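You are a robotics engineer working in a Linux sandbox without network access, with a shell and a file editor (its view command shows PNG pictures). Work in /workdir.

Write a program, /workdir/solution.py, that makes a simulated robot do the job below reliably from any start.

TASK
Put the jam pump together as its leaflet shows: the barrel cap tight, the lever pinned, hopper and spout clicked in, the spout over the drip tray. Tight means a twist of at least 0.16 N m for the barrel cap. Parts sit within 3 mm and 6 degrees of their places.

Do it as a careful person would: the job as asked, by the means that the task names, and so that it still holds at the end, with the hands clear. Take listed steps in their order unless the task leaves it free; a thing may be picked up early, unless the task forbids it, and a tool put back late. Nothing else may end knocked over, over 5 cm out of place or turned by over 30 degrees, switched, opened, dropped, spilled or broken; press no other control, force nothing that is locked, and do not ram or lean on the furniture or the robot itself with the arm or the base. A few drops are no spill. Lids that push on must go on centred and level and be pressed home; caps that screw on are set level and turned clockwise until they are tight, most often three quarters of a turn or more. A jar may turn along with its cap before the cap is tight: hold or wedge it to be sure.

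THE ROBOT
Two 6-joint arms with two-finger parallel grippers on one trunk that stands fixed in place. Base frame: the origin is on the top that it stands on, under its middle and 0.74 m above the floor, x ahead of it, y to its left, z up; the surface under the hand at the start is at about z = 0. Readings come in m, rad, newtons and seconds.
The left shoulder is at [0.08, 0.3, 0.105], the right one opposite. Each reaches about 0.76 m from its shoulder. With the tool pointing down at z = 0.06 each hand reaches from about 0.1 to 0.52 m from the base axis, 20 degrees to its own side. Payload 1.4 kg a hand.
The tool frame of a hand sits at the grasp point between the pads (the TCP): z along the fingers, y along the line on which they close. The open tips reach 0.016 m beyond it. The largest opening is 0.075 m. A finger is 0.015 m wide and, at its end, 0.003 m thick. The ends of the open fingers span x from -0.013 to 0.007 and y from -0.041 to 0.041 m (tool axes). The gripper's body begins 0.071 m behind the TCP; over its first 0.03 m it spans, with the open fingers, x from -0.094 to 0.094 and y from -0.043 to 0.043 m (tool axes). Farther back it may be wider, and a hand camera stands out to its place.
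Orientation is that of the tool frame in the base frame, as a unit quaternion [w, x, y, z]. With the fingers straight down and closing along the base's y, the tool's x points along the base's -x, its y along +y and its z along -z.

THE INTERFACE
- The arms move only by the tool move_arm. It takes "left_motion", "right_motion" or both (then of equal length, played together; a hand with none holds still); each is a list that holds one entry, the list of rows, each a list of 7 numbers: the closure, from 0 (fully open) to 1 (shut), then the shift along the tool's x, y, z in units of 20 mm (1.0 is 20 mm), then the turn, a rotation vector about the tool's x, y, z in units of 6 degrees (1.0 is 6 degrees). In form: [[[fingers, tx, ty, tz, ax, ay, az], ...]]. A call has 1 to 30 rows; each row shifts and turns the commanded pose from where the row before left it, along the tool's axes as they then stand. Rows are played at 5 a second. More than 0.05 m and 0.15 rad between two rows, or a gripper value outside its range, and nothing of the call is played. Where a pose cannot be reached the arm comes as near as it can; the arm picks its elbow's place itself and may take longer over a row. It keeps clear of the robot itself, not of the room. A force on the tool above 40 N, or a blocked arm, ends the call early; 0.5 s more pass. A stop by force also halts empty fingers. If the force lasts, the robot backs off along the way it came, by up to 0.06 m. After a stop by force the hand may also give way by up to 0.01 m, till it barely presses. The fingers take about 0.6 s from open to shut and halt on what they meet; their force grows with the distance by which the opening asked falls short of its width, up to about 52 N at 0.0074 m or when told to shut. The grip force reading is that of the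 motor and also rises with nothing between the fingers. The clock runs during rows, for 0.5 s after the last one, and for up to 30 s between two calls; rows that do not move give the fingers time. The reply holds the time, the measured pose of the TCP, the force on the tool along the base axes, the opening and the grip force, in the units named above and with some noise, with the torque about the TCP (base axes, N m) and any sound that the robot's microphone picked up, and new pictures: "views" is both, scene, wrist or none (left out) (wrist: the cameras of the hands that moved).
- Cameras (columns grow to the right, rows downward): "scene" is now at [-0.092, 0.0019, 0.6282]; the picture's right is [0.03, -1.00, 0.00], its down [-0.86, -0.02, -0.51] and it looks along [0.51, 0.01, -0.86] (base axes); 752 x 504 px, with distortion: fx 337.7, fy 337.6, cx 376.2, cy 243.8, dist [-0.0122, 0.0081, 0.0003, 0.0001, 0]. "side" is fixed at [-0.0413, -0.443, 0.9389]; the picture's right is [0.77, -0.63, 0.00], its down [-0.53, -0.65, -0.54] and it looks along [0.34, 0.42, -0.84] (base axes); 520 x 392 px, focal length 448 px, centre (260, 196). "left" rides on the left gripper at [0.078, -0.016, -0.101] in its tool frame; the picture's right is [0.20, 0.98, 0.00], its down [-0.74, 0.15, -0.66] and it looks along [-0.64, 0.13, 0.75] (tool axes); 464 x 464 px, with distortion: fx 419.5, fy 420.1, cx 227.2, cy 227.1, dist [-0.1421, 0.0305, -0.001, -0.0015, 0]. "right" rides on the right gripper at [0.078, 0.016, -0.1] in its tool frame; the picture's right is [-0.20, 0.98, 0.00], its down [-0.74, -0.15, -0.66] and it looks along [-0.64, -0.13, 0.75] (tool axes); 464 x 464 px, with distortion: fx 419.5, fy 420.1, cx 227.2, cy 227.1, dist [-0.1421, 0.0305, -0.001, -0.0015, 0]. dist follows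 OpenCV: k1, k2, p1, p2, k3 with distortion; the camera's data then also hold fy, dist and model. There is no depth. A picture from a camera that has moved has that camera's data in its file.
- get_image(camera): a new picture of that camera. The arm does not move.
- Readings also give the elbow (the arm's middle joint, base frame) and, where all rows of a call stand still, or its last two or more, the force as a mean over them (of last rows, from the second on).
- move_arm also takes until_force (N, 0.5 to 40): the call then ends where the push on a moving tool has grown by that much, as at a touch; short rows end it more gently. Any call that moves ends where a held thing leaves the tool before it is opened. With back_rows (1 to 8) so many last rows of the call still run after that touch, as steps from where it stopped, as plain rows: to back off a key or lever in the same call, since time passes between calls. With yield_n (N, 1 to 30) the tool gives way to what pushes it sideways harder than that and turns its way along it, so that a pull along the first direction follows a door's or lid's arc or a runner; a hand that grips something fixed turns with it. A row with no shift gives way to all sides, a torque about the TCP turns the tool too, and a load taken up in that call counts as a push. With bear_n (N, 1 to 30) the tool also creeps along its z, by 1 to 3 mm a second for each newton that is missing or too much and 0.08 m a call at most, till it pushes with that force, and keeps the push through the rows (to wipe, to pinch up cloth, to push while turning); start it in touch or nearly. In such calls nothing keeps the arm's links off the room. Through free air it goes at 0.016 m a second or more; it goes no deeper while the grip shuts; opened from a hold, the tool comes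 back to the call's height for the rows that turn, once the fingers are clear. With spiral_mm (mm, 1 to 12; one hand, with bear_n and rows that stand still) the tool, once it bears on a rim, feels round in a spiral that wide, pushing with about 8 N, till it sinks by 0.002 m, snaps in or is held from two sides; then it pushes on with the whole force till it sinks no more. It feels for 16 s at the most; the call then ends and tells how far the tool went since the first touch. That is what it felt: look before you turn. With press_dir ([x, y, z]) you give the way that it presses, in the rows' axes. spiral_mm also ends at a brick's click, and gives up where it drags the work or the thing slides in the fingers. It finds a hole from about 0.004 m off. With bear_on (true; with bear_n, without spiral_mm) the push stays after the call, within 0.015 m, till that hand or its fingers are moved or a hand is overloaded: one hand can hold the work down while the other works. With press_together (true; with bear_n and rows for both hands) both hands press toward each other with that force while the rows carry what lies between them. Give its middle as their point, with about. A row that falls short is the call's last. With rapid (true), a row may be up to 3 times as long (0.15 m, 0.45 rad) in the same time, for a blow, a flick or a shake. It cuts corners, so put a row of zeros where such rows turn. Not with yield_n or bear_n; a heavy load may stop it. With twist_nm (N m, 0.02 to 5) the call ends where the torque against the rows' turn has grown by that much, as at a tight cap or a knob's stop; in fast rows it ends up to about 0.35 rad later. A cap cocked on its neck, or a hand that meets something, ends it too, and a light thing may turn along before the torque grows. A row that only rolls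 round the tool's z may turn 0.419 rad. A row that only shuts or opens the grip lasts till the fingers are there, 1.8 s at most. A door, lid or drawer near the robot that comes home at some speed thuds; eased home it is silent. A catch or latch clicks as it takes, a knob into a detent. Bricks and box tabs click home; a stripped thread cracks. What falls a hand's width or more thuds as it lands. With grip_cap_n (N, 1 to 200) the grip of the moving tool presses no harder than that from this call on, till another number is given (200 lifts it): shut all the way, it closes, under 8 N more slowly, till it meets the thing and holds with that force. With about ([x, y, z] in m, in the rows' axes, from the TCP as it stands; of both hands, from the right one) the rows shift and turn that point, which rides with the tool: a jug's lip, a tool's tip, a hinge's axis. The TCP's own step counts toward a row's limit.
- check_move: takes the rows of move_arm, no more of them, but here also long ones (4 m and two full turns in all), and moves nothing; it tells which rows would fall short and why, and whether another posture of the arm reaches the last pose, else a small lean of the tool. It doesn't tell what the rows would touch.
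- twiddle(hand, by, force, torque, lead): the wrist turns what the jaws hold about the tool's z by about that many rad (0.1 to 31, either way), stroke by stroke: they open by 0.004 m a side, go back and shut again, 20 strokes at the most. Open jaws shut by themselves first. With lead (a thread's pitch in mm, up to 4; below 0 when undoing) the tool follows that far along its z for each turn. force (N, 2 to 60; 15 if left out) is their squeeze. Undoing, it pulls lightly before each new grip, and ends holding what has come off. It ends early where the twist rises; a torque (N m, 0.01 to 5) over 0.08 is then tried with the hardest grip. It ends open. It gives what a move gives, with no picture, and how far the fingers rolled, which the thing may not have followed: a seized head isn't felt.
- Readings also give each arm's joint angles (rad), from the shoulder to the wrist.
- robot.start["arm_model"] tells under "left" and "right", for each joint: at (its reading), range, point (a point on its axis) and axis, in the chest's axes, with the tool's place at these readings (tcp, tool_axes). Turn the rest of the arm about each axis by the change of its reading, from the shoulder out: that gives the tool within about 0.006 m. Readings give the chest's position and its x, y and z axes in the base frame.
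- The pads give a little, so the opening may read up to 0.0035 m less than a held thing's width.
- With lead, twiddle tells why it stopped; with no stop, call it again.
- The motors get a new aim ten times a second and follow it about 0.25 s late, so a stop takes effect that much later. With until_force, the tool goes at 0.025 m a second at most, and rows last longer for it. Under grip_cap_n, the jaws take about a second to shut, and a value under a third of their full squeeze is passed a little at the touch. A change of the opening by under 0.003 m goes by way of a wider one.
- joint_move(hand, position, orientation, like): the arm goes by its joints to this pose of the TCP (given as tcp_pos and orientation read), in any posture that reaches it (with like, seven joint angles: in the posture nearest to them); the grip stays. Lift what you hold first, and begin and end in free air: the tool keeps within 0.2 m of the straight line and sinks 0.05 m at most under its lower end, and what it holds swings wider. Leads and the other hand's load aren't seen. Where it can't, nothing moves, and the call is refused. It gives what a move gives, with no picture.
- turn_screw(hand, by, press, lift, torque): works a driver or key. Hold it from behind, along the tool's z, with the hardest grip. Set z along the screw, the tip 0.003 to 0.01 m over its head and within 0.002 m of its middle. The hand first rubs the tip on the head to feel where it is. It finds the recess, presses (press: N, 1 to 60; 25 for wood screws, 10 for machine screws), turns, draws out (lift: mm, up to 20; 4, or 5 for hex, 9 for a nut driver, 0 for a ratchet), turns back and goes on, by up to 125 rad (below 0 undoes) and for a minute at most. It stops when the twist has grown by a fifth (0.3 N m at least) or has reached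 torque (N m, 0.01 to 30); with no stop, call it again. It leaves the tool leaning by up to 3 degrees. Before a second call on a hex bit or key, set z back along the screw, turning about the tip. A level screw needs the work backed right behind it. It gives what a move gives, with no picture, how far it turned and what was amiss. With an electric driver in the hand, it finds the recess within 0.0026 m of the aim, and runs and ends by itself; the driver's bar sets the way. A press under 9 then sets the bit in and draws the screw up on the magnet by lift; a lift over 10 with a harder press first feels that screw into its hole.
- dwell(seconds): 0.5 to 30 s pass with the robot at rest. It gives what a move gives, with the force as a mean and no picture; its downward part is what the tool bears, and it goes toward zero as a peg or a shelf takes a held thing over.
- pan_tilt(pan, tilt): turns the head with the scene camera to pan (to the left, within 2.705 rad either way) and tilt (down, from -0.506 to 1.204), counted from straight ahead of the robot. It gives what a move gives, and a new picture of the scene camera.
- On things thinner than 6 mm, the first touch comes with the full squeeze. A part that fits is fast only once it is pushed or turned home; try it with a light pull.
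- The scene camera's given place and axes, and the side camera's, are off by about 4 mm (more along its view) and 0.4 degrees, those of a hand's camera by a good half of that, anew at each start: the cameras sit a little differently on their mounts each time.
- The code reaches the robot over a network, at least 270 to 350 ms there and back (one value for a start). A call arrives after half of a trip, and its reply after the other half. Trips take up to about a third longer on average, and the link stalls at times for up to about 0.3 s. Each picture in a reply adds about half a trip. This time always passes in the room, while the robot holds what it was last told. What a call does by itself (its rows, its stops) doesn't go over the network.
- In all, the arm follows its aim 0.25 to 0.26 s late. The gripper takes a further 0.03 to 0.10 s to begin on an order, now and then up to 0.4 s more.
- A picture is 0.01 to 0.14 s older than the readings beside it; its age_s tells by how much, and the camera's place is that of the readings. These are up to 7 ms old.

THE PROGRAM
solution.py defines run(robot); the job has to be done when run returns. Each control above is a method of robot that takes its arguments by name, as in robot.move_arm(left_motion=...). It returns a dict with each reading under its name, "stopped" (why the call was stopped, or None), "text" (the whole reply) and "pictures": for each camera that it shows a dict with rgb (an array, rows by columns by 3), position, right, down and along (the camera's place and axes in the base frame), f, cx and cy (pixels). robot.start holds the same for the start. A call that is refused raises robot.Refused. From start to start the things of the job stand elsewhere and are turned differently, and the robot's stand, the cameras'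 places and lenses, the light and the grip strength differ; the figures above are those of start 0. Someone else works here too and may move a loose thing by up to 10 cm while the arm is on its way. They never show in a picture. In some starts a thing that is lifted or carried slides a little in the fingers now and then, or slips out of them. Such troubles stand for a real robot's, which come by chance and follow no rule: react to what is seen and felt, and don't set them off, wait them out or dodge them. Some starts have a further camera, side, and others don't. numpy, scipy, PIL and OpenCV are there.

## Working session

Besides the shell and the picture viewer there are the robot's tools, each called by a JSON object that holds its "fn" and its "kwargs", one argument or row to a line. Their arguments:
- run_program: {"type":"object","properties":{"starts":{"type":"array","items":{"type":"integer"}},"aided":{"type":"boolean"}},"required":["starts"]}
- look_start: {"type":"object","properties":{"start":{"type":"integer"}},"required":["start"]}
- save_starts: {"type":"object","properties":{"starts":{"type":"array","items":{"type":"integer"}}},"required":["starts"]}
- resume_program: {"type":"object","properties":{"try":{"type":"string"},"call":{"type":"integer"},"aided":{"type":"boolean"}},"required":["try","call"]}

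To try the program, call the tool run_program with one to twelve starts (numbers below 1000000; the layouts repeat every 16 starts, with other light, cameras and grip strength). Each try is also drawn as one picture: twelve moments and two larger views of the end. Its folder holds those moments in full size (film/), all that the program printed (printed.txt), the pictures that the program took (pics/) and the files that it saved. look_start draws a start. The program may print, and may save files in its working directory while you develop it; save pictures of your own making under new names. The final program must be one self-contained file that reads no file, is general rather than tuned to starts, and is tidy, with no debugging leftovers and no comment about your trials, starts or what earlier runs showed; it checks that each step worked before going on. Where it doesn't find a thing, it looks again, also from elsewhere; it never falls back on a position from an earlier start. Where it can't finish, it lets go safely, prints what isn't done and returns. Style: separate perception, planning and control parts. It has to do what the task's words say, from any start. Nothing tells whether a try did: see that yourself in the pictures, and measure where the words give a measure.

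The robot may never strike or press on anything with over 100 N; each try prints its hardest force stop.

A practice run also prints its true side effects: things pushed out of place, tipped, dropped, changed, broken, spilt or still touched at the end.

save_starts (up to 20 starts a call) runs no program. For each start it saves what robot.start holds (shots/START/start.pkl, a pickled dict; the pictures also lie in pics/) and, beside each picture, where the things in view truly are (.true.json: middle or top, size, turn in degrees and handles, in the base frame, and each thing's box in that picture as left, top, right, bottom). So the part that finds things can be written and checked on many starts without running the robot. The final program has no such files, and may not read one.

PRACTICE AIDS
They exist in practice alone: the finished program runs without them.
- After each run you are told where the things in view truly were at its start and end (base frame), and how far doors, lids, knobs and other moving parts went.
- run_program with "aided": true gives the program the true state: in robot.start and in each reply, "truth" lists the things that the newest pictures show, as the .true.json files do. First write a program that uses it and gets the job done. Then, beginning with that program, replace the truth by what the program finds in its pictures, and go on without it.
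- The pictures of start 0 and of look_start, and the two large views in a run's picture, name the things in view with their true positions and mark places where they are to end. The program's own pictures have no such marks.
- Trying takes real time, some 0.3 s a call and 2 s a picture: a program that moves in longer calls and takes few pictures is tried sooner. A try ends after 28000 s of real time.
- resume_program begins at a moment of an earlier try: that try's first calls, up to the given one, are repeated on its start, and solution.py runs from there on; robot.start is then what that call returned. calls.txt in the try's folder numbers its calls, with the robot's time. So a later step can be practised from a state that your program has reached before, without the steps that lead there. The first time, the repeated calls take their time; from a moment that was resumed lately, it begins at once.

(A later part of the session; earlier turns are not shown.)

{"fn": "run_program", "kwargs": {
  "starts": [168,169,170,171,172,173,174,175,176,177,178,179]
}}

```text
start 168: the program ran to its end; ended at 1123 s after 602 calls; force stops 0; side effects: none; picture: runs/032_start168/film.png
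truly, at the start (base frame, m): jam pump base middle [0.329, -0.317, 0.083], turned -88.0 degrees; drip tray middle [0.171, -0.277, 0.009], turned -95.0 degrees; valve ball middle [0.166, 0.026, 0.008], turned 34.0 degrees; valve cage middle [0.146, -0.114, 0.015], turned -170.0 degrees; pump piston middle [0.275, -0.563, 0.04], turned -87.0 degrees; pump lever middle [0.611, -0.52, 0.009], turned 50.0 degrees; hinge pin middle [0.325, -0.555, 0.01], turned -86.0 degrees; hopper lid middle [0.318, 0.016, 0.017], turned -94.0 degrees; barrel cap middle [0.171, -0.475, 0.009], turned 39.0 degrees; filling spout middle [0.222, -0.072, 0.021], turned 18.0 degrees; jam hopper middle [0.339, -0.122, 0.052], turned -80.0 degrees; sliding lid middle [0.364, 0.242, 0.014], turned -90.0 degrees; sliding lid middle [0.264, 0.242, 0.014], turned -90.0 degrees; sliding lid middle [0.364, 0.146, 0.014], turned -90.0 degrees; leaflet middle [0.58, -0.216, 0.133], turned -89.0 degrees; frozen cocoa dough roll middle [0.245, 0.365, 0.024], turned 50.0 degrees
truly, at the end (base frame, m): jam pump base middle [0.329, -0.317, 0.083], turned -88.0 degrees; drip tray middle [0.266, -0.306, 0.02], turned 92.0 degrees; valve ball middle [0.382, -0.263, 0.068], turned -39.0 degrees; valve cage middle [0.382, -0.263, 0.093], turned 162.0 degrees; pump piston middle [0.337, -0.369, 0.1], turned -56.0 degrees; pump lever middle [0.341, -0.369, 0.149], turned -88.0 degrees; hinge pin middle [0.412, -0.376, 0.149], turned 5.0 degrees; hopper lid middle [0.381, -0.264, 0.192], turned -137.0 degrees; barrel cap middle [0.336, -0.369, 0.108], turned 123.0 degrees; filling spout middle [0.293, -0.303, 0.083], turned -91.0 degrees; jam hopper middle [0.381, -0.263, 0.13], turned -108.0 degrees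; frozen cocoa dough roll middle [0.245, 0.365, 0.024], turned 50.0 degrees; sliding lid middle [0.364, 0.242, 0.014], turned -90.0 degrees; sliding lid middle [0.264, 0.242, 0.014], turned -90.0 degrees; frozen cocoa dough roll middle [0.245, 0.435, 0.024], turned -20.0 degrees; sliding lid middle [0.364, 0.146, 0.014], turned -90.0 degrees
The jam pump is put together.

start 169: the program ran to its end; ended at 1165 s after 589 calls; force stops 0; side effects: none; picture: runs/032_start169/film.png
truly, at the start (base frame, m): jam pump base middle [0.374, 0.041, 0.083], turned -94.0 degrees; drip tray middle [0.176, 0.184, 0.009], turned -136.0 degrees; valve ball middle [0.447, 0.419, 0.008], turned 95.0 degrees; valve cage middle [0.162, 0.306, 0.015], turned -33.0 degrees; pump piston middle [0.403, -0.25, 0.04], turned 57.0 degrees; pump lever middle [0.163, -0.116, 0.009], turned 4.0 degrees; hinge pin middle [0.257, -0.18, 0.01], turned -121.0 degrees; hopper lid middle [0.365, 0.354, 0.017], turned -88.0 degrees; barrel cap middle [0.343, -0.137, 0.009], turned -79.0 degrees; filling spout middle [0.23, 0.002, 0.021], turned 17.0 degrees; jam hopper middle [0.382, 0.226, 0.052], turned -77.0 degrees; sliding lid middle [0.364, 0.496, 0.014], turned -90.0 degrees; sliding lid middle [0.264, 0.496, 0.014], turned -90.0 degrees; leaflet middle [0.606, 0.08, 0.133], turned -94.0 degrees; sliding lid middle [0.364, 0.592, 0.014], turned -90.0 degrees; sliding lid middle [0.264, 0.592, 0.014], turned -90.0 degrees
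truly, at the end (base frame, m): jam pump base middle [0.374, 0.041, 0.083], turned -94.0 degrees; drip tray middle [0.313, 0.06, 0.02], turned 86.0 degrees; valve ball middle [0.432, 0.089, 0.068], turned 46.0 degrees; valve cage middle [0.431, 0.089, 0.093], turned -22.0 degrees; pump piston middle [0.375, -0.012, 0.1], turned 83.0 degrees; pump lever middle [0.379, -0.012, 0.149], turned -94.0 degrees; hinge pin middle [0.449, -0.026, 0.149], turned -1.0 degrees; hopper lid middle [0.431, 0.089, 0.192], turned -137.0 degrees; barrel cap middle [0.375, -0.011, 0.108], turned -67.0 degrees; filling spout middle [0.339, 0.058, 0.083], turned -95.0 degrees; jam hopper middle [0.432, 0.089, 0.13], turned -96.0 degrees
The jam pump is put together.

start 170: the program ran to its end; ended at 1278 s after 682 calls; force stops 0; side effects: none; picture: runs/032_start170/film.png
truly, at the start (base frame, m): jam pump base middle [0.356, 0.008, 0.083], turned -86.0 degrees; drip tray middle [0.143, 0.054, 0.009], turned -124.0 degrees; valve ball middle [0.426, 0.283, 0.008], turned 128.0 degrees; valve cage middle [0.177, 0.315, 0.015], turned -62.0 degrees; pump piston middle [0.44, -0.136, 0.04], turned -145.0 degrees; pump lever middle [0.492, -0.274, 0.009], turned 14.0 degrees; hinge pin middle [0.352, -0.19, 0.01], turned -84.0 degrees; hopper lid middle [0.331, 0.322, 0.017], turned -96.0 degrees; barrel cap middle [0.19, -0.097, 0.009], turned 35.0 degrees; filling spout middle [0.192, 0.226, 0.021], turned 169.0 degrees; jam hopper middle [0.403, 0.18, 0.052], turned -88.0 degrees; sliding lid middle [0.364, 0.446, 0.014], turned -90.0 degrees; sliding lid middle [0.264, 0.446, 0.014], turned -90.0 degrees; sliding lid middle [0.364, 0.542, 0.014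], turned -90.0 degrees; sliding lid middle [0.264, 0.542, 0.014], turned -90.0 degrees; leaflet middle [0.588, 0.039, 0.133], turned -87.0 degrees
truly, at the end (base frame, m): jam pump base middle [0.356, 0.008, 0.083], turned -86.0 degrees; drip tray middle [0.292, 0.017, 0.02], turned -87.0 degrees; valve ball middle [0.406, 0.064, 0.068], turned 29.0 degrees; valve cage middle [0.406, 0.064, 0.093], turned -136.0 degrees; pump piston middle [0.365, -0.044, 0.1], turned -140.0 degrees; pump lever middle [0.369, -0.044, 0.149], turned -86.0 degrees; hinge pin middle [0.439, -0.048, 0.149], turned 18.0 degrees; hopper lid middle [0.407, 0.063, 0.192], turned -138.0 degrees; barrel cap middle [0.364, -0.044, 0.108], turned 24.0 degrees; filling spout middle [0.319, 0.02, 0.083], turned -87.0 degrees; jam hopper middle [0.406, 0.063, 0.13], turned -99.0 degrees
Trying again: the piston slipped out of the right hand.
Trying again: the piston is not home.
The jam pump is put together.

start 171: the program ran to its end; ended at 1175 s after 623 calls; force stops 0; side effects: none; picture: runs/032_start171/film.png
truly, at the start (base frame, m): jam pump base middle [0.354, -0.179, 0.083], turned -86.0 degrees; drip tray middle [0.155, -0.37, 0.009], turned 99.0 degrees; valve ball middle [0.486, -0.005, 0.008], turned 91.0 degrees; valve cage middle [0.107, 0.002, 0.015], turned 5.0 degrees; pump piston middle [0.226, -0.451, 0.04], turned -12.0 degrees; pump lever middle [0.409, -0.424, 0.009], turned 6.0 degrees; hinge pin middle [0.228, -0.359, 0.01], turned -102.0 degrees; hopper lid middle [0.387, 0.123, 0.017], turned -93.0 degrees; barrel cap middle [0.349, -0.393, 0.009], turned 86.0 degrees; filling spout middle [0.177, -0.124, 0.021], turned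 153.0 degrees; jam hopper middle [0.395, -0.003, 0.052], turned -85.0 degrees; sliding lid middle [0.364, 0.342, 0.014], turned -90.0 degrees; sliding lid middle [0.364, 0.246, 0.014], turned -90.0 degrees; sliding lid middle [0.264, 0.342, 0.014], turned -90.0 degrees; sliding lid middle [0.264, 0.246, 0.014], turned -90.0 degrees; leaflet middle [0.612, -0.182, 0.133], turned -90.0 degrees
truly, at the end (base frame, m): jam pump base middle [0.354, -0.179, 0.083], turned -86.0 degrees; drip tray middle [0.291, -0.17, 0.02], turned -86.0 degrees; valve ball middle [0.405, -0.124, 0.068], turned -40.0 degrees; valve cage middle [0.404, -0.124, 0.093], turned -51.0 degrees; pump piston middle [0.363, -0.231, 0.1], turned 82.0 degrees; pump lever middle [0.367, -0.231, 0.149], turned -86.0 degrees; hinge pin middle [0.438, -0.235, 0.149], turned 9.0 degrees; hopper lid middle [0.405, -0.124, 0.192], turned -149.0 degrees; barrel cap middle [0.362, -0.231, 0.108], turned 105.0 degrees; filling spout middle [0.317, -0.168, 0.083], turned -86.0 degrees; jam hopper middle [0.405, -0.124, 0.13], turned -96.0 degrees; sliding lid middle [0.264, 0.342, 0.014], turned -90.0 degrees; sliding lid middle [0.364, 0.342, 0.014], turned -90.0 degrees; sliding lid middle [0.264, 0.246, 0.014], turned -90.0 degrees; sliding lid middle [0.364, 0.246, 0.014], turned -90.0 degrees; frozen cocoa dough roll middle [0.245, 0.465, 0.024], turned 50.0 degrees
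The jam pump is put together.

start 172: the program ran to its end; ended at 1091 s after 573 calls; force stops 0; side effects: none; picture: runs/032_start172/film.png
truly, at the start (base frame, m): jam pump base middle [0.383, 0.041, 0.083], turned -88.0 degrees; drip tray middle [0.214, -0.028, 0.009], turned 168.0 degrees; valve ball middle [0.172, 0.2, 0.008], turned -152.0 degrees; pump piston middle [0.244, 0.116, 0.04], turned -162.0 degrees; pump lever middle [0.104, -0.113, 0.009], turned 168.0 degrees; hinge pin middle [0.336, -0.208, 0.01], turned -108.0 degrees; hopper lid middle [0.402, 0.375, 0.017], turned 166.0 degrees; barrel cap middle [0.409, -0.12, 0.009], turned 61.0 degrees; filling spout middle [0.283, 0.375, 0.021], turned 107.0 degrees; jam hopper middle [0.362, 0.215, 0.052], turned -100.0 degrees; sliding lid middle [0.364, 0.496, 0.014], turned -90.0 degrees; sliding lid middle [0.264, 0.496, 0.014], turned -90.0 degrees; leaflet middle [0.627, 0.105, 0.133], turned -91.0 degrees; sliding lid middle [0.364, 0.592, 0.014], turned -90.0 degrees; sliding lid middle [0.264, 0.592, 0.014], turned -90.0 degrees
truly, at the end (base frame, m): jam pump base middle [0.383, 0.041, 0.083], turned -88.0 degrees; drip tray middle [0.321, 0.052, 0.02], turned -88.0 degrees; valve ball middle [0.435, 0.095, 0.068], turned -179.0 degrees; valve cage middle [0.435, 0.095, 0.093], turned -11.0 degrees; pump piston middle [0.39, -0.011, 0.1], turned -161.0 degrees; pump lever middle [0.395, -0.01, 0.149], turned -88.0 degrees; hinge pin middle [0.466, -0.017, 0.149], turned 16.0 degrees; hopper lid middle [0.436, 0.094, 0.192], turned 138.0 degrees; barrel cap middle [0.39, -0.011, 0.108], turned 66.0 degrees; filling spout middle [0.347, 0.054,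 0.083], turned -90.0 degrees; jam hopper middle [0.435, 0.095, 0.13], turned -114.0 degrees
The jam pump is put together.

start 173: the program ran to its end; ended at 2365 s after 880 calls; force stops 0; side effects: none; picture: runs/032_start173/film.png
truly, at the start (base frame, m): jam pump base middle [0.25, 0.161, 0.083], turned -94.0 degrees; drip tray middle [-0.046, 0.234, 0.009], turned -16.0 degrees; valve ball middle [0.281, 0.426, 0.008], turned 5.0 degrees; valve cage middle [0.098, 0.46, 0.015], turned 5.0 degrees; pump piston middle [0.33, -0.019, 0.04], turned 151.0 degrees; pump lever middle [-0.084, 0.069, 0.009], turned -9.0 degrees; hinge pin middle [0.092, 0.086, 0.01], turned -67.0 degrees; hopper lid middle [0.374, 0.486, 0.017], turned -46.0 degrees; barrel cap middle [0.243, -0.046, 0.009], turned -133.0 degrees; filling spout middle [-0.045, 0.483, 0.021], turned 1.0 degrees; jam hopper middle [0.225, 0.332, 0.052], turned -93.0 degrees; sliding lid middle [0.214, 0.596, 0.014], turned -90.0 degrees; sliding lid middle [0.214, 0.692, 0.014], turned -90.0 degrees; sliding lid middle [0.114, 0.596, 0.014], turned -90.0 degrees; sliding lid middle [0.114, 0.692, 0.014], turned -90.0 degrees; frozen cocoa dough roll middle [0.095, 0.815, 0.024], turned 50.0 degrees
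truly, at the end (base frame, m): jam pump base middle [0.25, 0.161, 0.083], turned -94.0 degrees; drip tray middle [0.189, 0.179, 0.02], turned 86.0 degrees; valve ball middle [0.308, 0.209, 0.068], turned -13.0 degrees; valve cage middle [0.308, 0.209, 0.093], turned -28.0 degrees; pump piston middle [0.252, 0.109, 0.1], turned 161.0 degrees; pump lever middle [0.256, 0.109, 0.149], turned -94.0 degrees; hinge pin middle [0.326, 0.094, 0.149], turned 10.0 degrees; hopper lid middle [0.308, 0.209, 0.192], turned -95.0 degrees; barrel cap middle [0.252, 0.109, 0.108], turned -124.0 degrees; filling spout middle [0.215, 0.178, 0.083], turned -95.0 degrees; jam hopper middle [0.307, 0.209, 0.13], turned -163.0 degrees; leaflet middle [0.481, 0.171, 0.133], turned -90.0 degrees
Trying again: the left arm finds no free way.
Trying again: the spout is not where it was.
Trying again: the spout is not where it was.
Trying again: the spout is not where it was.
Trying again: the spout is not where it was.
The jam pump is put together.

start 174: the program ran to its end; ended at 1149 s after 589 calls; force stops 0; side effects: none; picture: runs/032_start174/film.png
truly, at the start (base frame, m): jam pump base middle [0.351, 0.024, 0.083], turned -83.0 degrees; drip tray middle [0.138, -0.083, 0.009], turned -66.0 degrees; valve ball middle [0.349, 0.389, 0.008], turned 81.0 degrees; valve cage middle [0.536, 0.297, 0.015], turned 19.0 degrees; pump piston middle [0.363, -0.127, 0.04], turned 170.0 degrees; pump lever middle [0.489, 0.007, 0.009], turned -180.0 degrees; hinge pin middle [0.331, -0.217, 0.01], turned -75.0 degrees; hopper lid middle [0.127, 0.119, 0.017], turned 115.0 degrees; barrel cap middle [0.424, -0.301, 0.009], turned 53.0 degrees; filling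 spout middle [0.232, 0.256, 0.021], turned -73.0 degrees; jam hopper middle [0.393, 0.219, 0.052], turned 179.0 degrees; sliding lid middle [0.364, 0.446, 0.014], turned -90.0 degrees; sliding lid middle [0.264, 0.446, 0.014], turned -90.0 degrees; sliding lid middle [0.364, 0.542, 0.014], turned -90.0 degrees; leaflet middle [0.614, 0.009, 0.133], turned -90.0 degrees; frozen cocoa dough roll middle [0.245, 0.665, 0.024], turned 50.0 degrees
truly, at the end (base frame, m): jam pump base middle [0.351, 0.024, 0.083], turned -83.0 degrees; drip tray middle [0.287, 0.031, 0.02], turned -83.0 degrees; valve ball middle [0.398, 0.083, 0.068], turned 28.0 degrees; valve cage middle [0.398, 0.082, 0.093], turned -4.0 degrees; pump piston middle [0.362, -0.026, 0.1], turned 177.0 degrees; pump lever middle [0.366, -0.026, 0.149], turned -83.0 degrees; hinge pin middle [0.437, -0.026, 0.149], turned 10.0 degrees; hopper lid middle [0.398, 0.083, 0.192], turned 122.0 degrees; barrel cap middle [0.362, -0.027, 0.108], turned 87.0 degrees; filling spout middle [0.314, 0.034, 0.083], turned -82.0 degrees; jam hopper middle [0.398, 0.083, 0.13], turned 158.0 degrees; sliding lid middle [0.264, 0.446, 0.014], turned -90.0 degrees; sliding lid middle [0.364, 0.447, 0.014], turned -90.0 degrees
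Trying again: the tray is not where it was.
The jam pump is put together.

start 175: the program ran to its end; ended at 1192 s after 629 calls; force stops 0; side effects: none; picture: runs/032_start175/film.png
truly, at the start (base frame, m): jam pump base middle [0.376, -0.38, 0.083], turned -86.0 degrees; drip tray middle [0.347, -0.566, 0.009], turned -80.0 degrees; valve ball middle [0.176, -0.052, 0.008], turned 128.0 degrees; valve cage middle [0.408, -0.094, 0.015], turned 61.0 degrees; pump piston middle [0.133, -0.542, 0.04], turned -79.0 degrees; pump lever middle [0.471, -0.608, 0.009], turned 21.0 degrees; hinge pin middle [0.134, -0.454, 0.01], turned -87.0 degrees; hopper lid middle [0.299, -0.089, 0.017], turned -86.0 degrees; barrel cap middle [0.212, -0.7, 0.009], turned -83.0 degrees; filling spout middle [0.15, -0.22, 0.021], turned 109.0 degrees; jam hopper middle [0.4, -0.21, 0.052], turned -90.0 degrees; tin carrier middle [0.419, 0.37, 0.032], turned -90.0 degrees; locking bar middle [0.505, 0.37, 0.009], turned -90.0 degrees; frozen cocoa dough roll middle [0.245, 0.265, 0.024], turned 50.0 degrees; sliding lid middle [0.364, 0.142, 0.014], turned -90.0 degrees; dough tray middle [0.245, 0.37, 0.004], turned -90.0 degrees
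truly, at the end (base frame, m): jam pump base middle [0.376, -0.38, 0.083], turned -86.0 degrees; drip tray middle [0.312, -0.371, 0.02], turned -86.0 degrees; valve ball middle [0.427, -0.326, 0.068], turned 41.0 degrees; valve cage middle [0.426, -0.326, 0.093], turned 20.0 degrees; pump piston middle [0.384, -0.432, 0.1], turned -30.0 degrees; pump lever middle [0.389, -0.432, 0.149], turned -86.0 degrees; hinge pin middle [0.46, -0.436, 0.149], turned 8.0 degrees; hopper lid middle [0.427, -0.325, 0.192], turned -142.0 degrees; barrel cap middle [0.384, -0.432, 0.108], turned -34.0 degrees; filling spout middle [0.339, -0.367, 0.083], turned -89.0 degrees; jam hopper middle [0.427, -0.325, 0.13], turned -102.0 degrees; frozen cocoa dough roll middle [0.245, 0.265, 0.024], turned 50.0 degrees; frozen cocoa dough roll middle [0.245, 0.335, 0.024], turned -20.0 degrees; frozen plain dough roll middle [0.245, 0.405, 0.024], turned 120.0 degrees
The jam pump is put together.

start 176: the program ran to its end; ended at 1160 s after 613 calls; force stops 0; side effects: none; picture: runs/032_start176/film.png
truly, at the start (base frame, m): jam pump base middle [0.371, 0.003, 0.083], turned -85.0 degrees; drip tray middle [0.195, 0.117, 0.009], turned -170.0 degrees; valve ball middle [0.475, 0.181, 0.008], turned -167.0 degrees; valve cage middle [0.21, 0.344, 0.015], turned 125.0 degrees; pump piston middle [0.183, 0.005, 0.04], turned -113.0 degrees; pump lever middle [0.462, -0.309, 0.009], turned 100.0 degrees; hinge pin middle [0.274, -0.15, 0.01], turned -84.0 degrees; hopper lid middle [0.386, 0.327, 0.017], turned -109.0 degrees; barrel cap middle [0.253, -0.271, 0.009], turned 104.0 degrees; filling spout middle [0.123, 0.206, 0.021], turned -39.0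 degrees; jam hopper middle [0.348, 0.186, 0.052], turned -81.0 degrees; sliding lid middle [0.364, 0.446, 0.014], turned -90.0 degrees; sliding lid middle [0.264, 0.446, 0.014], turned -90.0 degrees; sliding lid middle [0.364, 0.542, 0.014], turned -90.0 degrees; sliding lid middle [0.264, 0.542, 0.014], turned -90.0 degrees; leaflet middle [0.629, 0.02, 0.133], turned -90.0 degrees
truly, at the end (base frame, m): jam pump base middle [0.371, 0.003, 0.083], turned -85.0 degrees; drip tray middle [0.308, 0.011, 0.02], turned -85.0 degrees; valve cage middle [0.42, 0.06, 0.093], turned 145.0 degrees; pump lever middle [0.384, -0.047, 0.149], turned -85.0 degrees; hinge pin middle [0.455, -0.05, 0.149], turned 9.0 degrees; hopper lid middle [0.42, 0.06, 0.192], turned -134.0 degrees; barrel cap middle [0.38, -0.048, 0.108], turned -138.0 degrees; filling spout middle [0.334, 0.014, 0.083], turned -85.0 degrees; jam hopper middle [0.42, 0.06, 0.13], turned -91.0 degrees
Trying again: the cap is not where it was.
The jam pump is put together.

start 177: the program ran to its end; ended at 1077 s after 571 calls; force stops 0; side effects: none; picture: runs/032_start177/film.png
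truly, at the start (base frame, m): jam pump base middle [0.319, 0.053, 0.083], turned -84.0 degrees; drip tray middle [0.127, -0.05, 0.009], turned 101.0 degrees; valve ball middle [0.075, 0.047, 0.008], turned 90.0 degrees; valve cage middle [0.216, 0.415, 0.015], turned 14.0 degrees; pump piston middle [0.306, -0.161, 0.04], turned -83.0 degrees; pump lever middle [0.319, -0.263, 0.009], turned 59.0 degrees; hinge pin middle [0.206, -0.184, 0.01], turned -100.0 degrees; hopper lid middle [0.363, 0.381, 0.017], turned 173.0 degrees; barrel cap middle [0.382, -0.162, 0.009], turned 166.0 degrees; filling spout middle [0.289, 0.268, 0.021], turned -2.0 degrees; jam hopper middle [0.381, 0.231, 0.052], turned -96.0 degrees; sliding lid middle [0.314, 0.496, 0.014], turned -90.0 degrees; sliding lid middle [0.214, 0.496, 0.014], turned -90.0 degrees; leaflet middle [0.565, 0.015, 0.133], turned -87.0 degrees; sliding lid middle [0.314, 0.592, 0.014], turned -90.0 degrees; sliding lid middle [0.214, 0.592, 0.014], turned -90.0 degrees
truly, at the end (base frame, m): jam pump base middle [0.319, 0.053, 0.083], turned -84.0 degrees; drip tray middle [0.254, 0.059, 0.02], turned 96.0 degrees; valve cage middle [0.367, 0.111, 0.093], turned -101.0 degrees; pump piston middle [0.33, 0.002, 0.1], turned -61.0 degrees; pump lever middle [0.334, 0.002, 0.149], turned -83.0 degrees; hinge pin middle [0.405, 0.001, 0.149], turned 20.0 degrees; hopper lid middle [0.367, 0.11, 0.192], turned 120.0 degrees; barrel cap middle [0.33, 0.002, 0.108], turned -173.0 degrees; filling spout middle [0.282, 0.062, 0.083], turned -82.0 degrees; jam hopper middle [0.367, 0.111, 0.13], turned -118.0 degrees
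The jam pump is put together.

start 178: the program ran to its end; ended at 1356 s after 666 calls; force stops 0; side effects: none; picture: runs/032_start178/film.png
truly, at the start (base frame, m): jam pump base middle [0.36, 0.02, 0.083], turned -90.0 degrees; drip tray middle [0.227, 0.309, 0.009], turned 31.0 degrees; valve ball middle [0.475, 0.222, 0.008], turned -146.0 degrees; valve cage middle [0.181, 0.059, 0.015], turned 73.0 degrees; pump piston middle [0.166, -0.144, 0.04], turned 157.0 degrees; pump lever middle [0.486, -0.075, 0.009], turned -176.0 degrees; hinge pin middle [0.213, -0.064, 0.01], turned -92.0 degrees; hopper lid middle [0.488, 0.321, 0.017], turned 58.0 degrees; barrel cap middle [0.331, -0.188, 0.009], turned 4.0 degrees; filling spout middle [0.433, -0.161, 0.021], turned 9.0 degrees; jam hopper middle [0.396, 0.189, 0.052], turned -86.0 degrees; sliding lid middle [0.364, 0.446, 0.014], turned -90.0 degrees; sliding lid middle [0.264, 0.446, 0.014], turned -90.0 degrees; sliding lid middle [0.364, 0.542, 0.014], turned -90.0 degrees; sliding lid middle [0.264, 0.542, 0.014], turned -90.0 degrees; leaflet middle [0.629, 0.02, 0.133], turned -90.0 degrees
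truly, at the end (base frame, m): jam pump base middle [0.36, 0.02, 0.083], turned -90.0 degrees; drip tray middle [0.296, 0.035, 0.02], turned -90.0 degrees; valve cage middle [0.414, 0.072, 0.093], turned 103.0 degrees; pump piston middle [0.365, -0.032, 0.1], turned -174.0 degrees; pump lever middle [0.369, -0.032, 0.149], turned -90.0 degrees; hinge pin middle [0.44, -0.041, 0.149], turned 14.0 degrees; hopper lid middle [0.414, 0.072, 0.192], turned 28.0 degrees; barrel cap middle [0.365, -0.032, 0.108], turned 34.0 degrees; filling spout middle [0.324, 0.035, 0.083], turned -93.0 degrees; jam hopper middle [0.414, 0.072, 0.13], turned -103.0 degrees
The jam pump is put together.

start 179: the program ran to its end; ended at 1381 s after 716 calls; force stops 0; side effects: none; picture: runs/032_start179/film.png
truly, at the start (base frame, m): jam pump base middle [0.366, 0.115, 0.083], turned -87.0 degrees; drip tray middle [0.105, 0.12, 0.009], turned 85.0 degrees; valve ball middle [0.188, 0.1, 0.008], turned 78.0 degrees; valve cage middle [0.227, 0.203, 0.015], turned 3.0 degrees; pump piston middle [0.181, -0.129, 0.04], turned -157.0 degrees; pump lever middle [0.428, -0.149, 0.009], turned -139.0 degrees; hinge pin middle [0.283, -0.064, 0.01], turned -86.0 degrees; hopper lid middle [0.368, 0.423, 0.017], turned 14.0 degrees; barrel cap middle [0.317, -0.246, 0.009], turned 104.0 degrees; filling spout middle [0.151, 0.292, 0.021], turned -35.0 degrees; jam hopper middle [0.433, 0.291, 0.052], turned 161.0 degrees; sliding lid middle [0.364, 0.546, 0.014], turned -90.0 degrees; leaflet middle [0.629, 0.12, 0.133], turned -90.0 degrees; sliding lid middle [0.264, 0.546, 0.014], turned -90.0 degrees; sliding lid middle [0.364, 0.642, 0.014], turned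 -90.0 degrees; sliding lid middle [0.264, 0.642, 0.014], turned -90.0 degrees
truly, at the end (base frame, m): jam pump base middle [0.366, 0.115, 0.083], turned -87.0 degrees; drip tray middle [0.303, 0.126, 0.02], turned 93.0 degrees; valve ball middle [0.416, 0.17, 0.068], turned 109.0 degrees; valve cage middle [0.417, 0.17, 0.093], turned -24.0 degrees; pump piston middle [0.373, 0.063, 0.1], turned -124.0 degrees; pump lever middle [0.377, 0.063, 0.149], turned -87.0 degrees; hinge pin middle [0.448, 0.058, 0.149], turned 7.0 degrees; hopper lid middle [0.418, 0.17, 0.192], turned -28.0 degrees; barrel cap middle [0.373, 0.064, 0.108], turned 137.0 degrees; filling spout middle [0.329, 0.128, 0.083], turned -88.0 degrees; jam hopper middle [0.417, 0.17, 0.13], turned 150.0 degrees
Trying again: the lever slipped out of the left hand.
The jam pump is put together.
```

```bash
cd /workdir; head -c 900 tmp/end025.txt; echo; cat dev/endchk.py; ls runs/032_start173; cat runs/032_start173/printed.txt | tail -20; ls runs/032_start176
```

```text
{144:[(371,3,-85),(308,11,20,95),(420,60,93,0),(380,-48,100,0),(385,-48,149,-85),(456,-51,149,9),(420,59,192,0),(380,-48,108,0),(334,14,83,-86),(420,60,130,0)],
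145:[(319,53,-84),(255,60,20,96),(366,110,93,0),(330,2,100,0),(334,-1,149,-81),(405,1,149,20),(367,111,192,0),(330,2,108,0),(282,63,83,-84),(367,111,130,0)],
146:[(360,20,-90),(298,34,20,-90),(414,72,93,0),(365,-32,100,0),(369,-32,149,-90),(440,-41,149,14),(415,72,192,0),(365,-32,108,0),(324,35,83,-93),(414,72,130,0)],
147:[(366,115,-87),(301,126,20,93),(417,169,93,0),(373,63,100,0),(378,61,149,-85),(448,57,149,16),(418,169,192,0),(373,64,108,0),(329,128,83,-88),(417,170,130,0)],
148:[(360,20,-90),(297,33,20,-90),(414,72,93,0),(365,-32,100,0),(369,-32,149,-90),(440,-41,149,14),(414,72,192,0),(365,-32,108,0),(324,34,83,-91),(414,72,130,0)],
149:[(391,-74,-99),(331,-50,20,-98),(453,-31,93,0),(388,-127,100,0),(392,-127,149,-98),(461
import numpy as np,sys
# start: base(x,y,yaw) tray cage piston lever pin lid cap spout hopper  (x,y,z,yaw)
D=eval(open(sys.argv[1]).read())
names='tray cage piston lever pin lid cap spout hopper'.split()
rows={}
for s,(b,*parts) in D.items():
    a=np.radians(b[2]+90); R=np.array([[np.cos(a),np.sin(a)],[-np.sin(a),np.cos(a)]])
    rows[s]=[np.r_[R@(np.array(p[:2])-b[:2]),p[2],(p[3]-b[2]+90)%180-90] for p in parts]
A=np.array(list(rows.values())); M=np.median(A,0)
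for k,n in enumerate(names):
    d=np.linalg.norm(A[:,k,:3]-M[k,:3],axis=1)
    print('%-7s median'%n,M[k,:3].round(1),'off',d.round(1),('yaw '+str(A[:,k,3].astype(int))) if n in('tray','lever','spout') else '')
calls.txt
film
film.png
pics
printed.txt
solution.py
Trying again: the left arm finds no free way.
Trying again: the spout is not where it was.
Trying again: the spout is not where it was.
Trying again: the spout is not where it was.
Trying again: the spout is not where it was.
The jam pump is put together.
calls.txt
film
film.png
pics
printed.txt
solution.py
```

View /workdir/runs/032_start173/film.png

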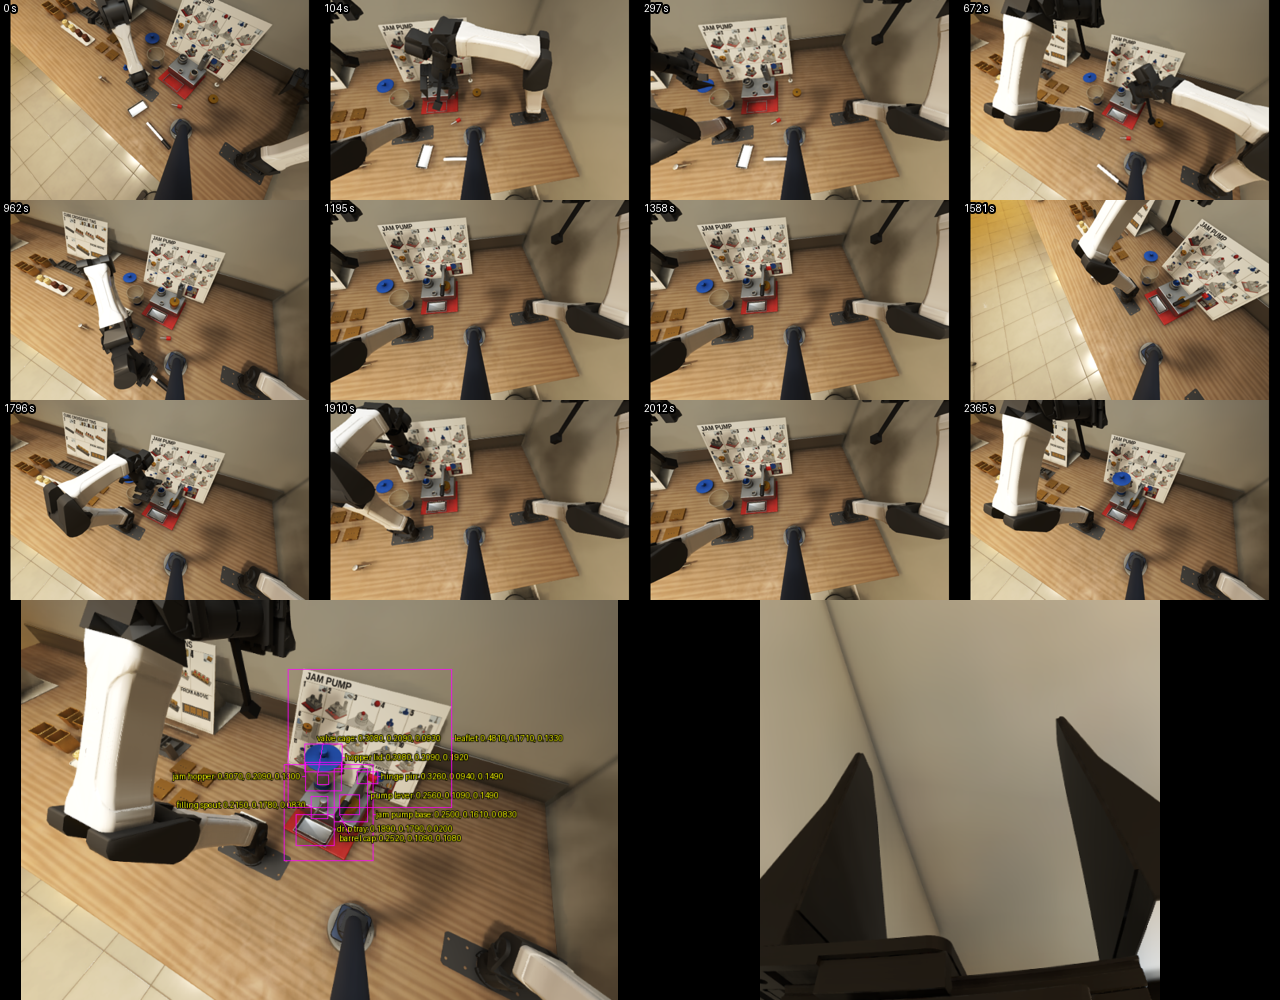

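```bash
cd /workdir; cat > tmp/end032.txt <<'E'
{168:[(329,-317,-88),(266,-306,20,92),(382,-263,93,0),(337,-369,100,0),(341,-369,149,-88),(412,-376,149,5),(381,-264,192,0),(336,-369,108,0),(293,-303,83,-91),(381,-263,130,0)],
169:[(374,41,-94),(313,60,20,86),(431,89,93,0),(375,-12,100,0),(379,-12,149,-94),(449,-26,149,-1),(431,89,192,0),(375,-11,108,0),(339,58,83,-95),(432,89,130,0)],
170:[(356,8,-86),(292,17,20,-87),(406,64,93,0),(365,-44,100,0),(369,-44,149,-86),(439,-48,149,18),(407,63,192,0),(364,-44,108,0),(319,20,83,-87),(406,63,130,0)],
171:[(354,-179,-86),(291,-170,20,-86),(404,-124,93,0),(363,-231,100,0),(367,-231,149,-86),(438,-235,149,9),(405,-124,192,0),(362,-231,108,0),(317,-168,83,-86),(405,-124,130,0)],
172:[(383,41,-88),(321,52,20,-88),(435,95,93,0),(390,-11,100,0),(395,-10,149,-88),(466,-17,149,16),(436,94,192,0),(390,-11,108,0),(347,54,83,-90),(435,95,130,0)],
173:[(250,161,-94),(189,179,20,86),(308,209,93,0),(252,109,100,0),(256,109,149,-94),(326,94,149,10),(308,209,192,0),(252,109,108,0),(215,178,83,-95),(307,209,130,0)],
174:[(351,24,-83),(287,31,20,-83),(398,82,93,0),(362,-26,100,0),(366,-26,149,-83),(437,-26,149,10),(398,83,192,0),(362,-27,108,0),(314,34,83,-82),(398,83,130,0)],
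175:[(376,-380,-86),(312,-371,20,-86),(426,-326,93,0),(384,-432,100,0),(389,-432,149,-86),(460,-436,149,8),(427,-325,192,0),(384,-432,108,0),(339,-367,83,-89),(427,-325,130,0)],
176:[(371,3,-85),(308,11,20,-85),(420,60,93,0),(380,-48,100,0),(384,-47,149,-85),(455,-50,149,9),(420,60,192,0),(380,-48,108,0),(334,14,83,-85),(420,60,130,0)],
177:[(319,53,-84),(254,59,20,96),(367,111,93,0),(330,2,100,0),(334,2,149,-83),(405,1,149,20),(367,110,192,0),(330,2,108,0),(282,62,83,-82),(367,111,130,0)],
178:[(360,20,-90),(296,35,20,-90),(414,72,93,0),(365,-32,100,0),(369,-32,149,-90),(440,-41,149,14),(414,72,192,0),(365,-32,108,0),(324,35,83,-93),(414,72,130,0)],
179:[(366,115,-87),(303,126,20,93),(417,170,93,0),(373,63,100,0),(377,63,149,-87),(448,58,149,7),(418,170,192,0),(373,64,108,0),(329,128,83,-88),(417,170,130,0)]}
E
./py dev/endchk.py tmp/end032.txt; awk '{print $0}' runs/032_start173/calls.txt | cut -c1-150 | sed -n '1,5p'; ls runs/032_start173/pics | wc -l
```

```text
tray    median [-62.5  13.5  20. ] off [0.3 1.3 0.8 0.3 0.9 0.4 1.3 0.8 0.4 1.7 2.2 0.8] yaw [ 0  0 -1  0  0  0  0  0  0  0  0  0]
cage    median [53.8 52.1 93. ] off [1.1 0.3 0.3 0.7 0.1 0.7 0.2 1.7 0.5 0.6 0.2 0.2] 
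piston  median [  5.1 -52.2 100. ] off [1.1 0.7 0.4 0.4 0.1 0.7 1.3 0.8 0.9 0.6 0.2 0.8] 
lever   median [  9.3 -52.3 149. ] off [0.8 0.7 0.4 0.4 1.3 0.9 1.  0.4 1.6 0.3 0.5 1.1] yaw [0 0 0 0 0 0 0 0 0 1 0 0]
pin     median [ 79.9 -61.4 149. ] off [1.1 0.5 1.  0.3 1.2 0.6 1.4 0.3 1.5 0.7 0.4 1. ] 
lid     median [ 54.3  51.8 192. ] off [0.8 0.7 0.6 0.6 0.9 0.3 1.1 0.6 0.9 0.6 0.3 0.7] 
cap     median [  4.7 -52.  108. ] off [0.6 0.2 0.5 0.5 0.6 1.  0.  0.5 0.4 1.  0.3 0.8] 
spout   median [-36.   14.5  83. ] off [0.9 0.1 0.1 1.  0.5 0.1 0.5 1.  0.3 1.7 0.5 0.5] yaw [-3 -1 -1  0 -2 -1  1 -3  0  2 -3 -1]
hopper  median [ 53.8  52.1 130. ] off [0.1 0.7 0.7 1.2 0.1 0.4 0.8 1.2 0.4 0.6 0.2 0.2] 
1 1.0 s move_arm
2 5.0 s move_arm
3 6.1 s move_arm
4 10.1 s move_arm
5 14.8 s move_arm
432
```

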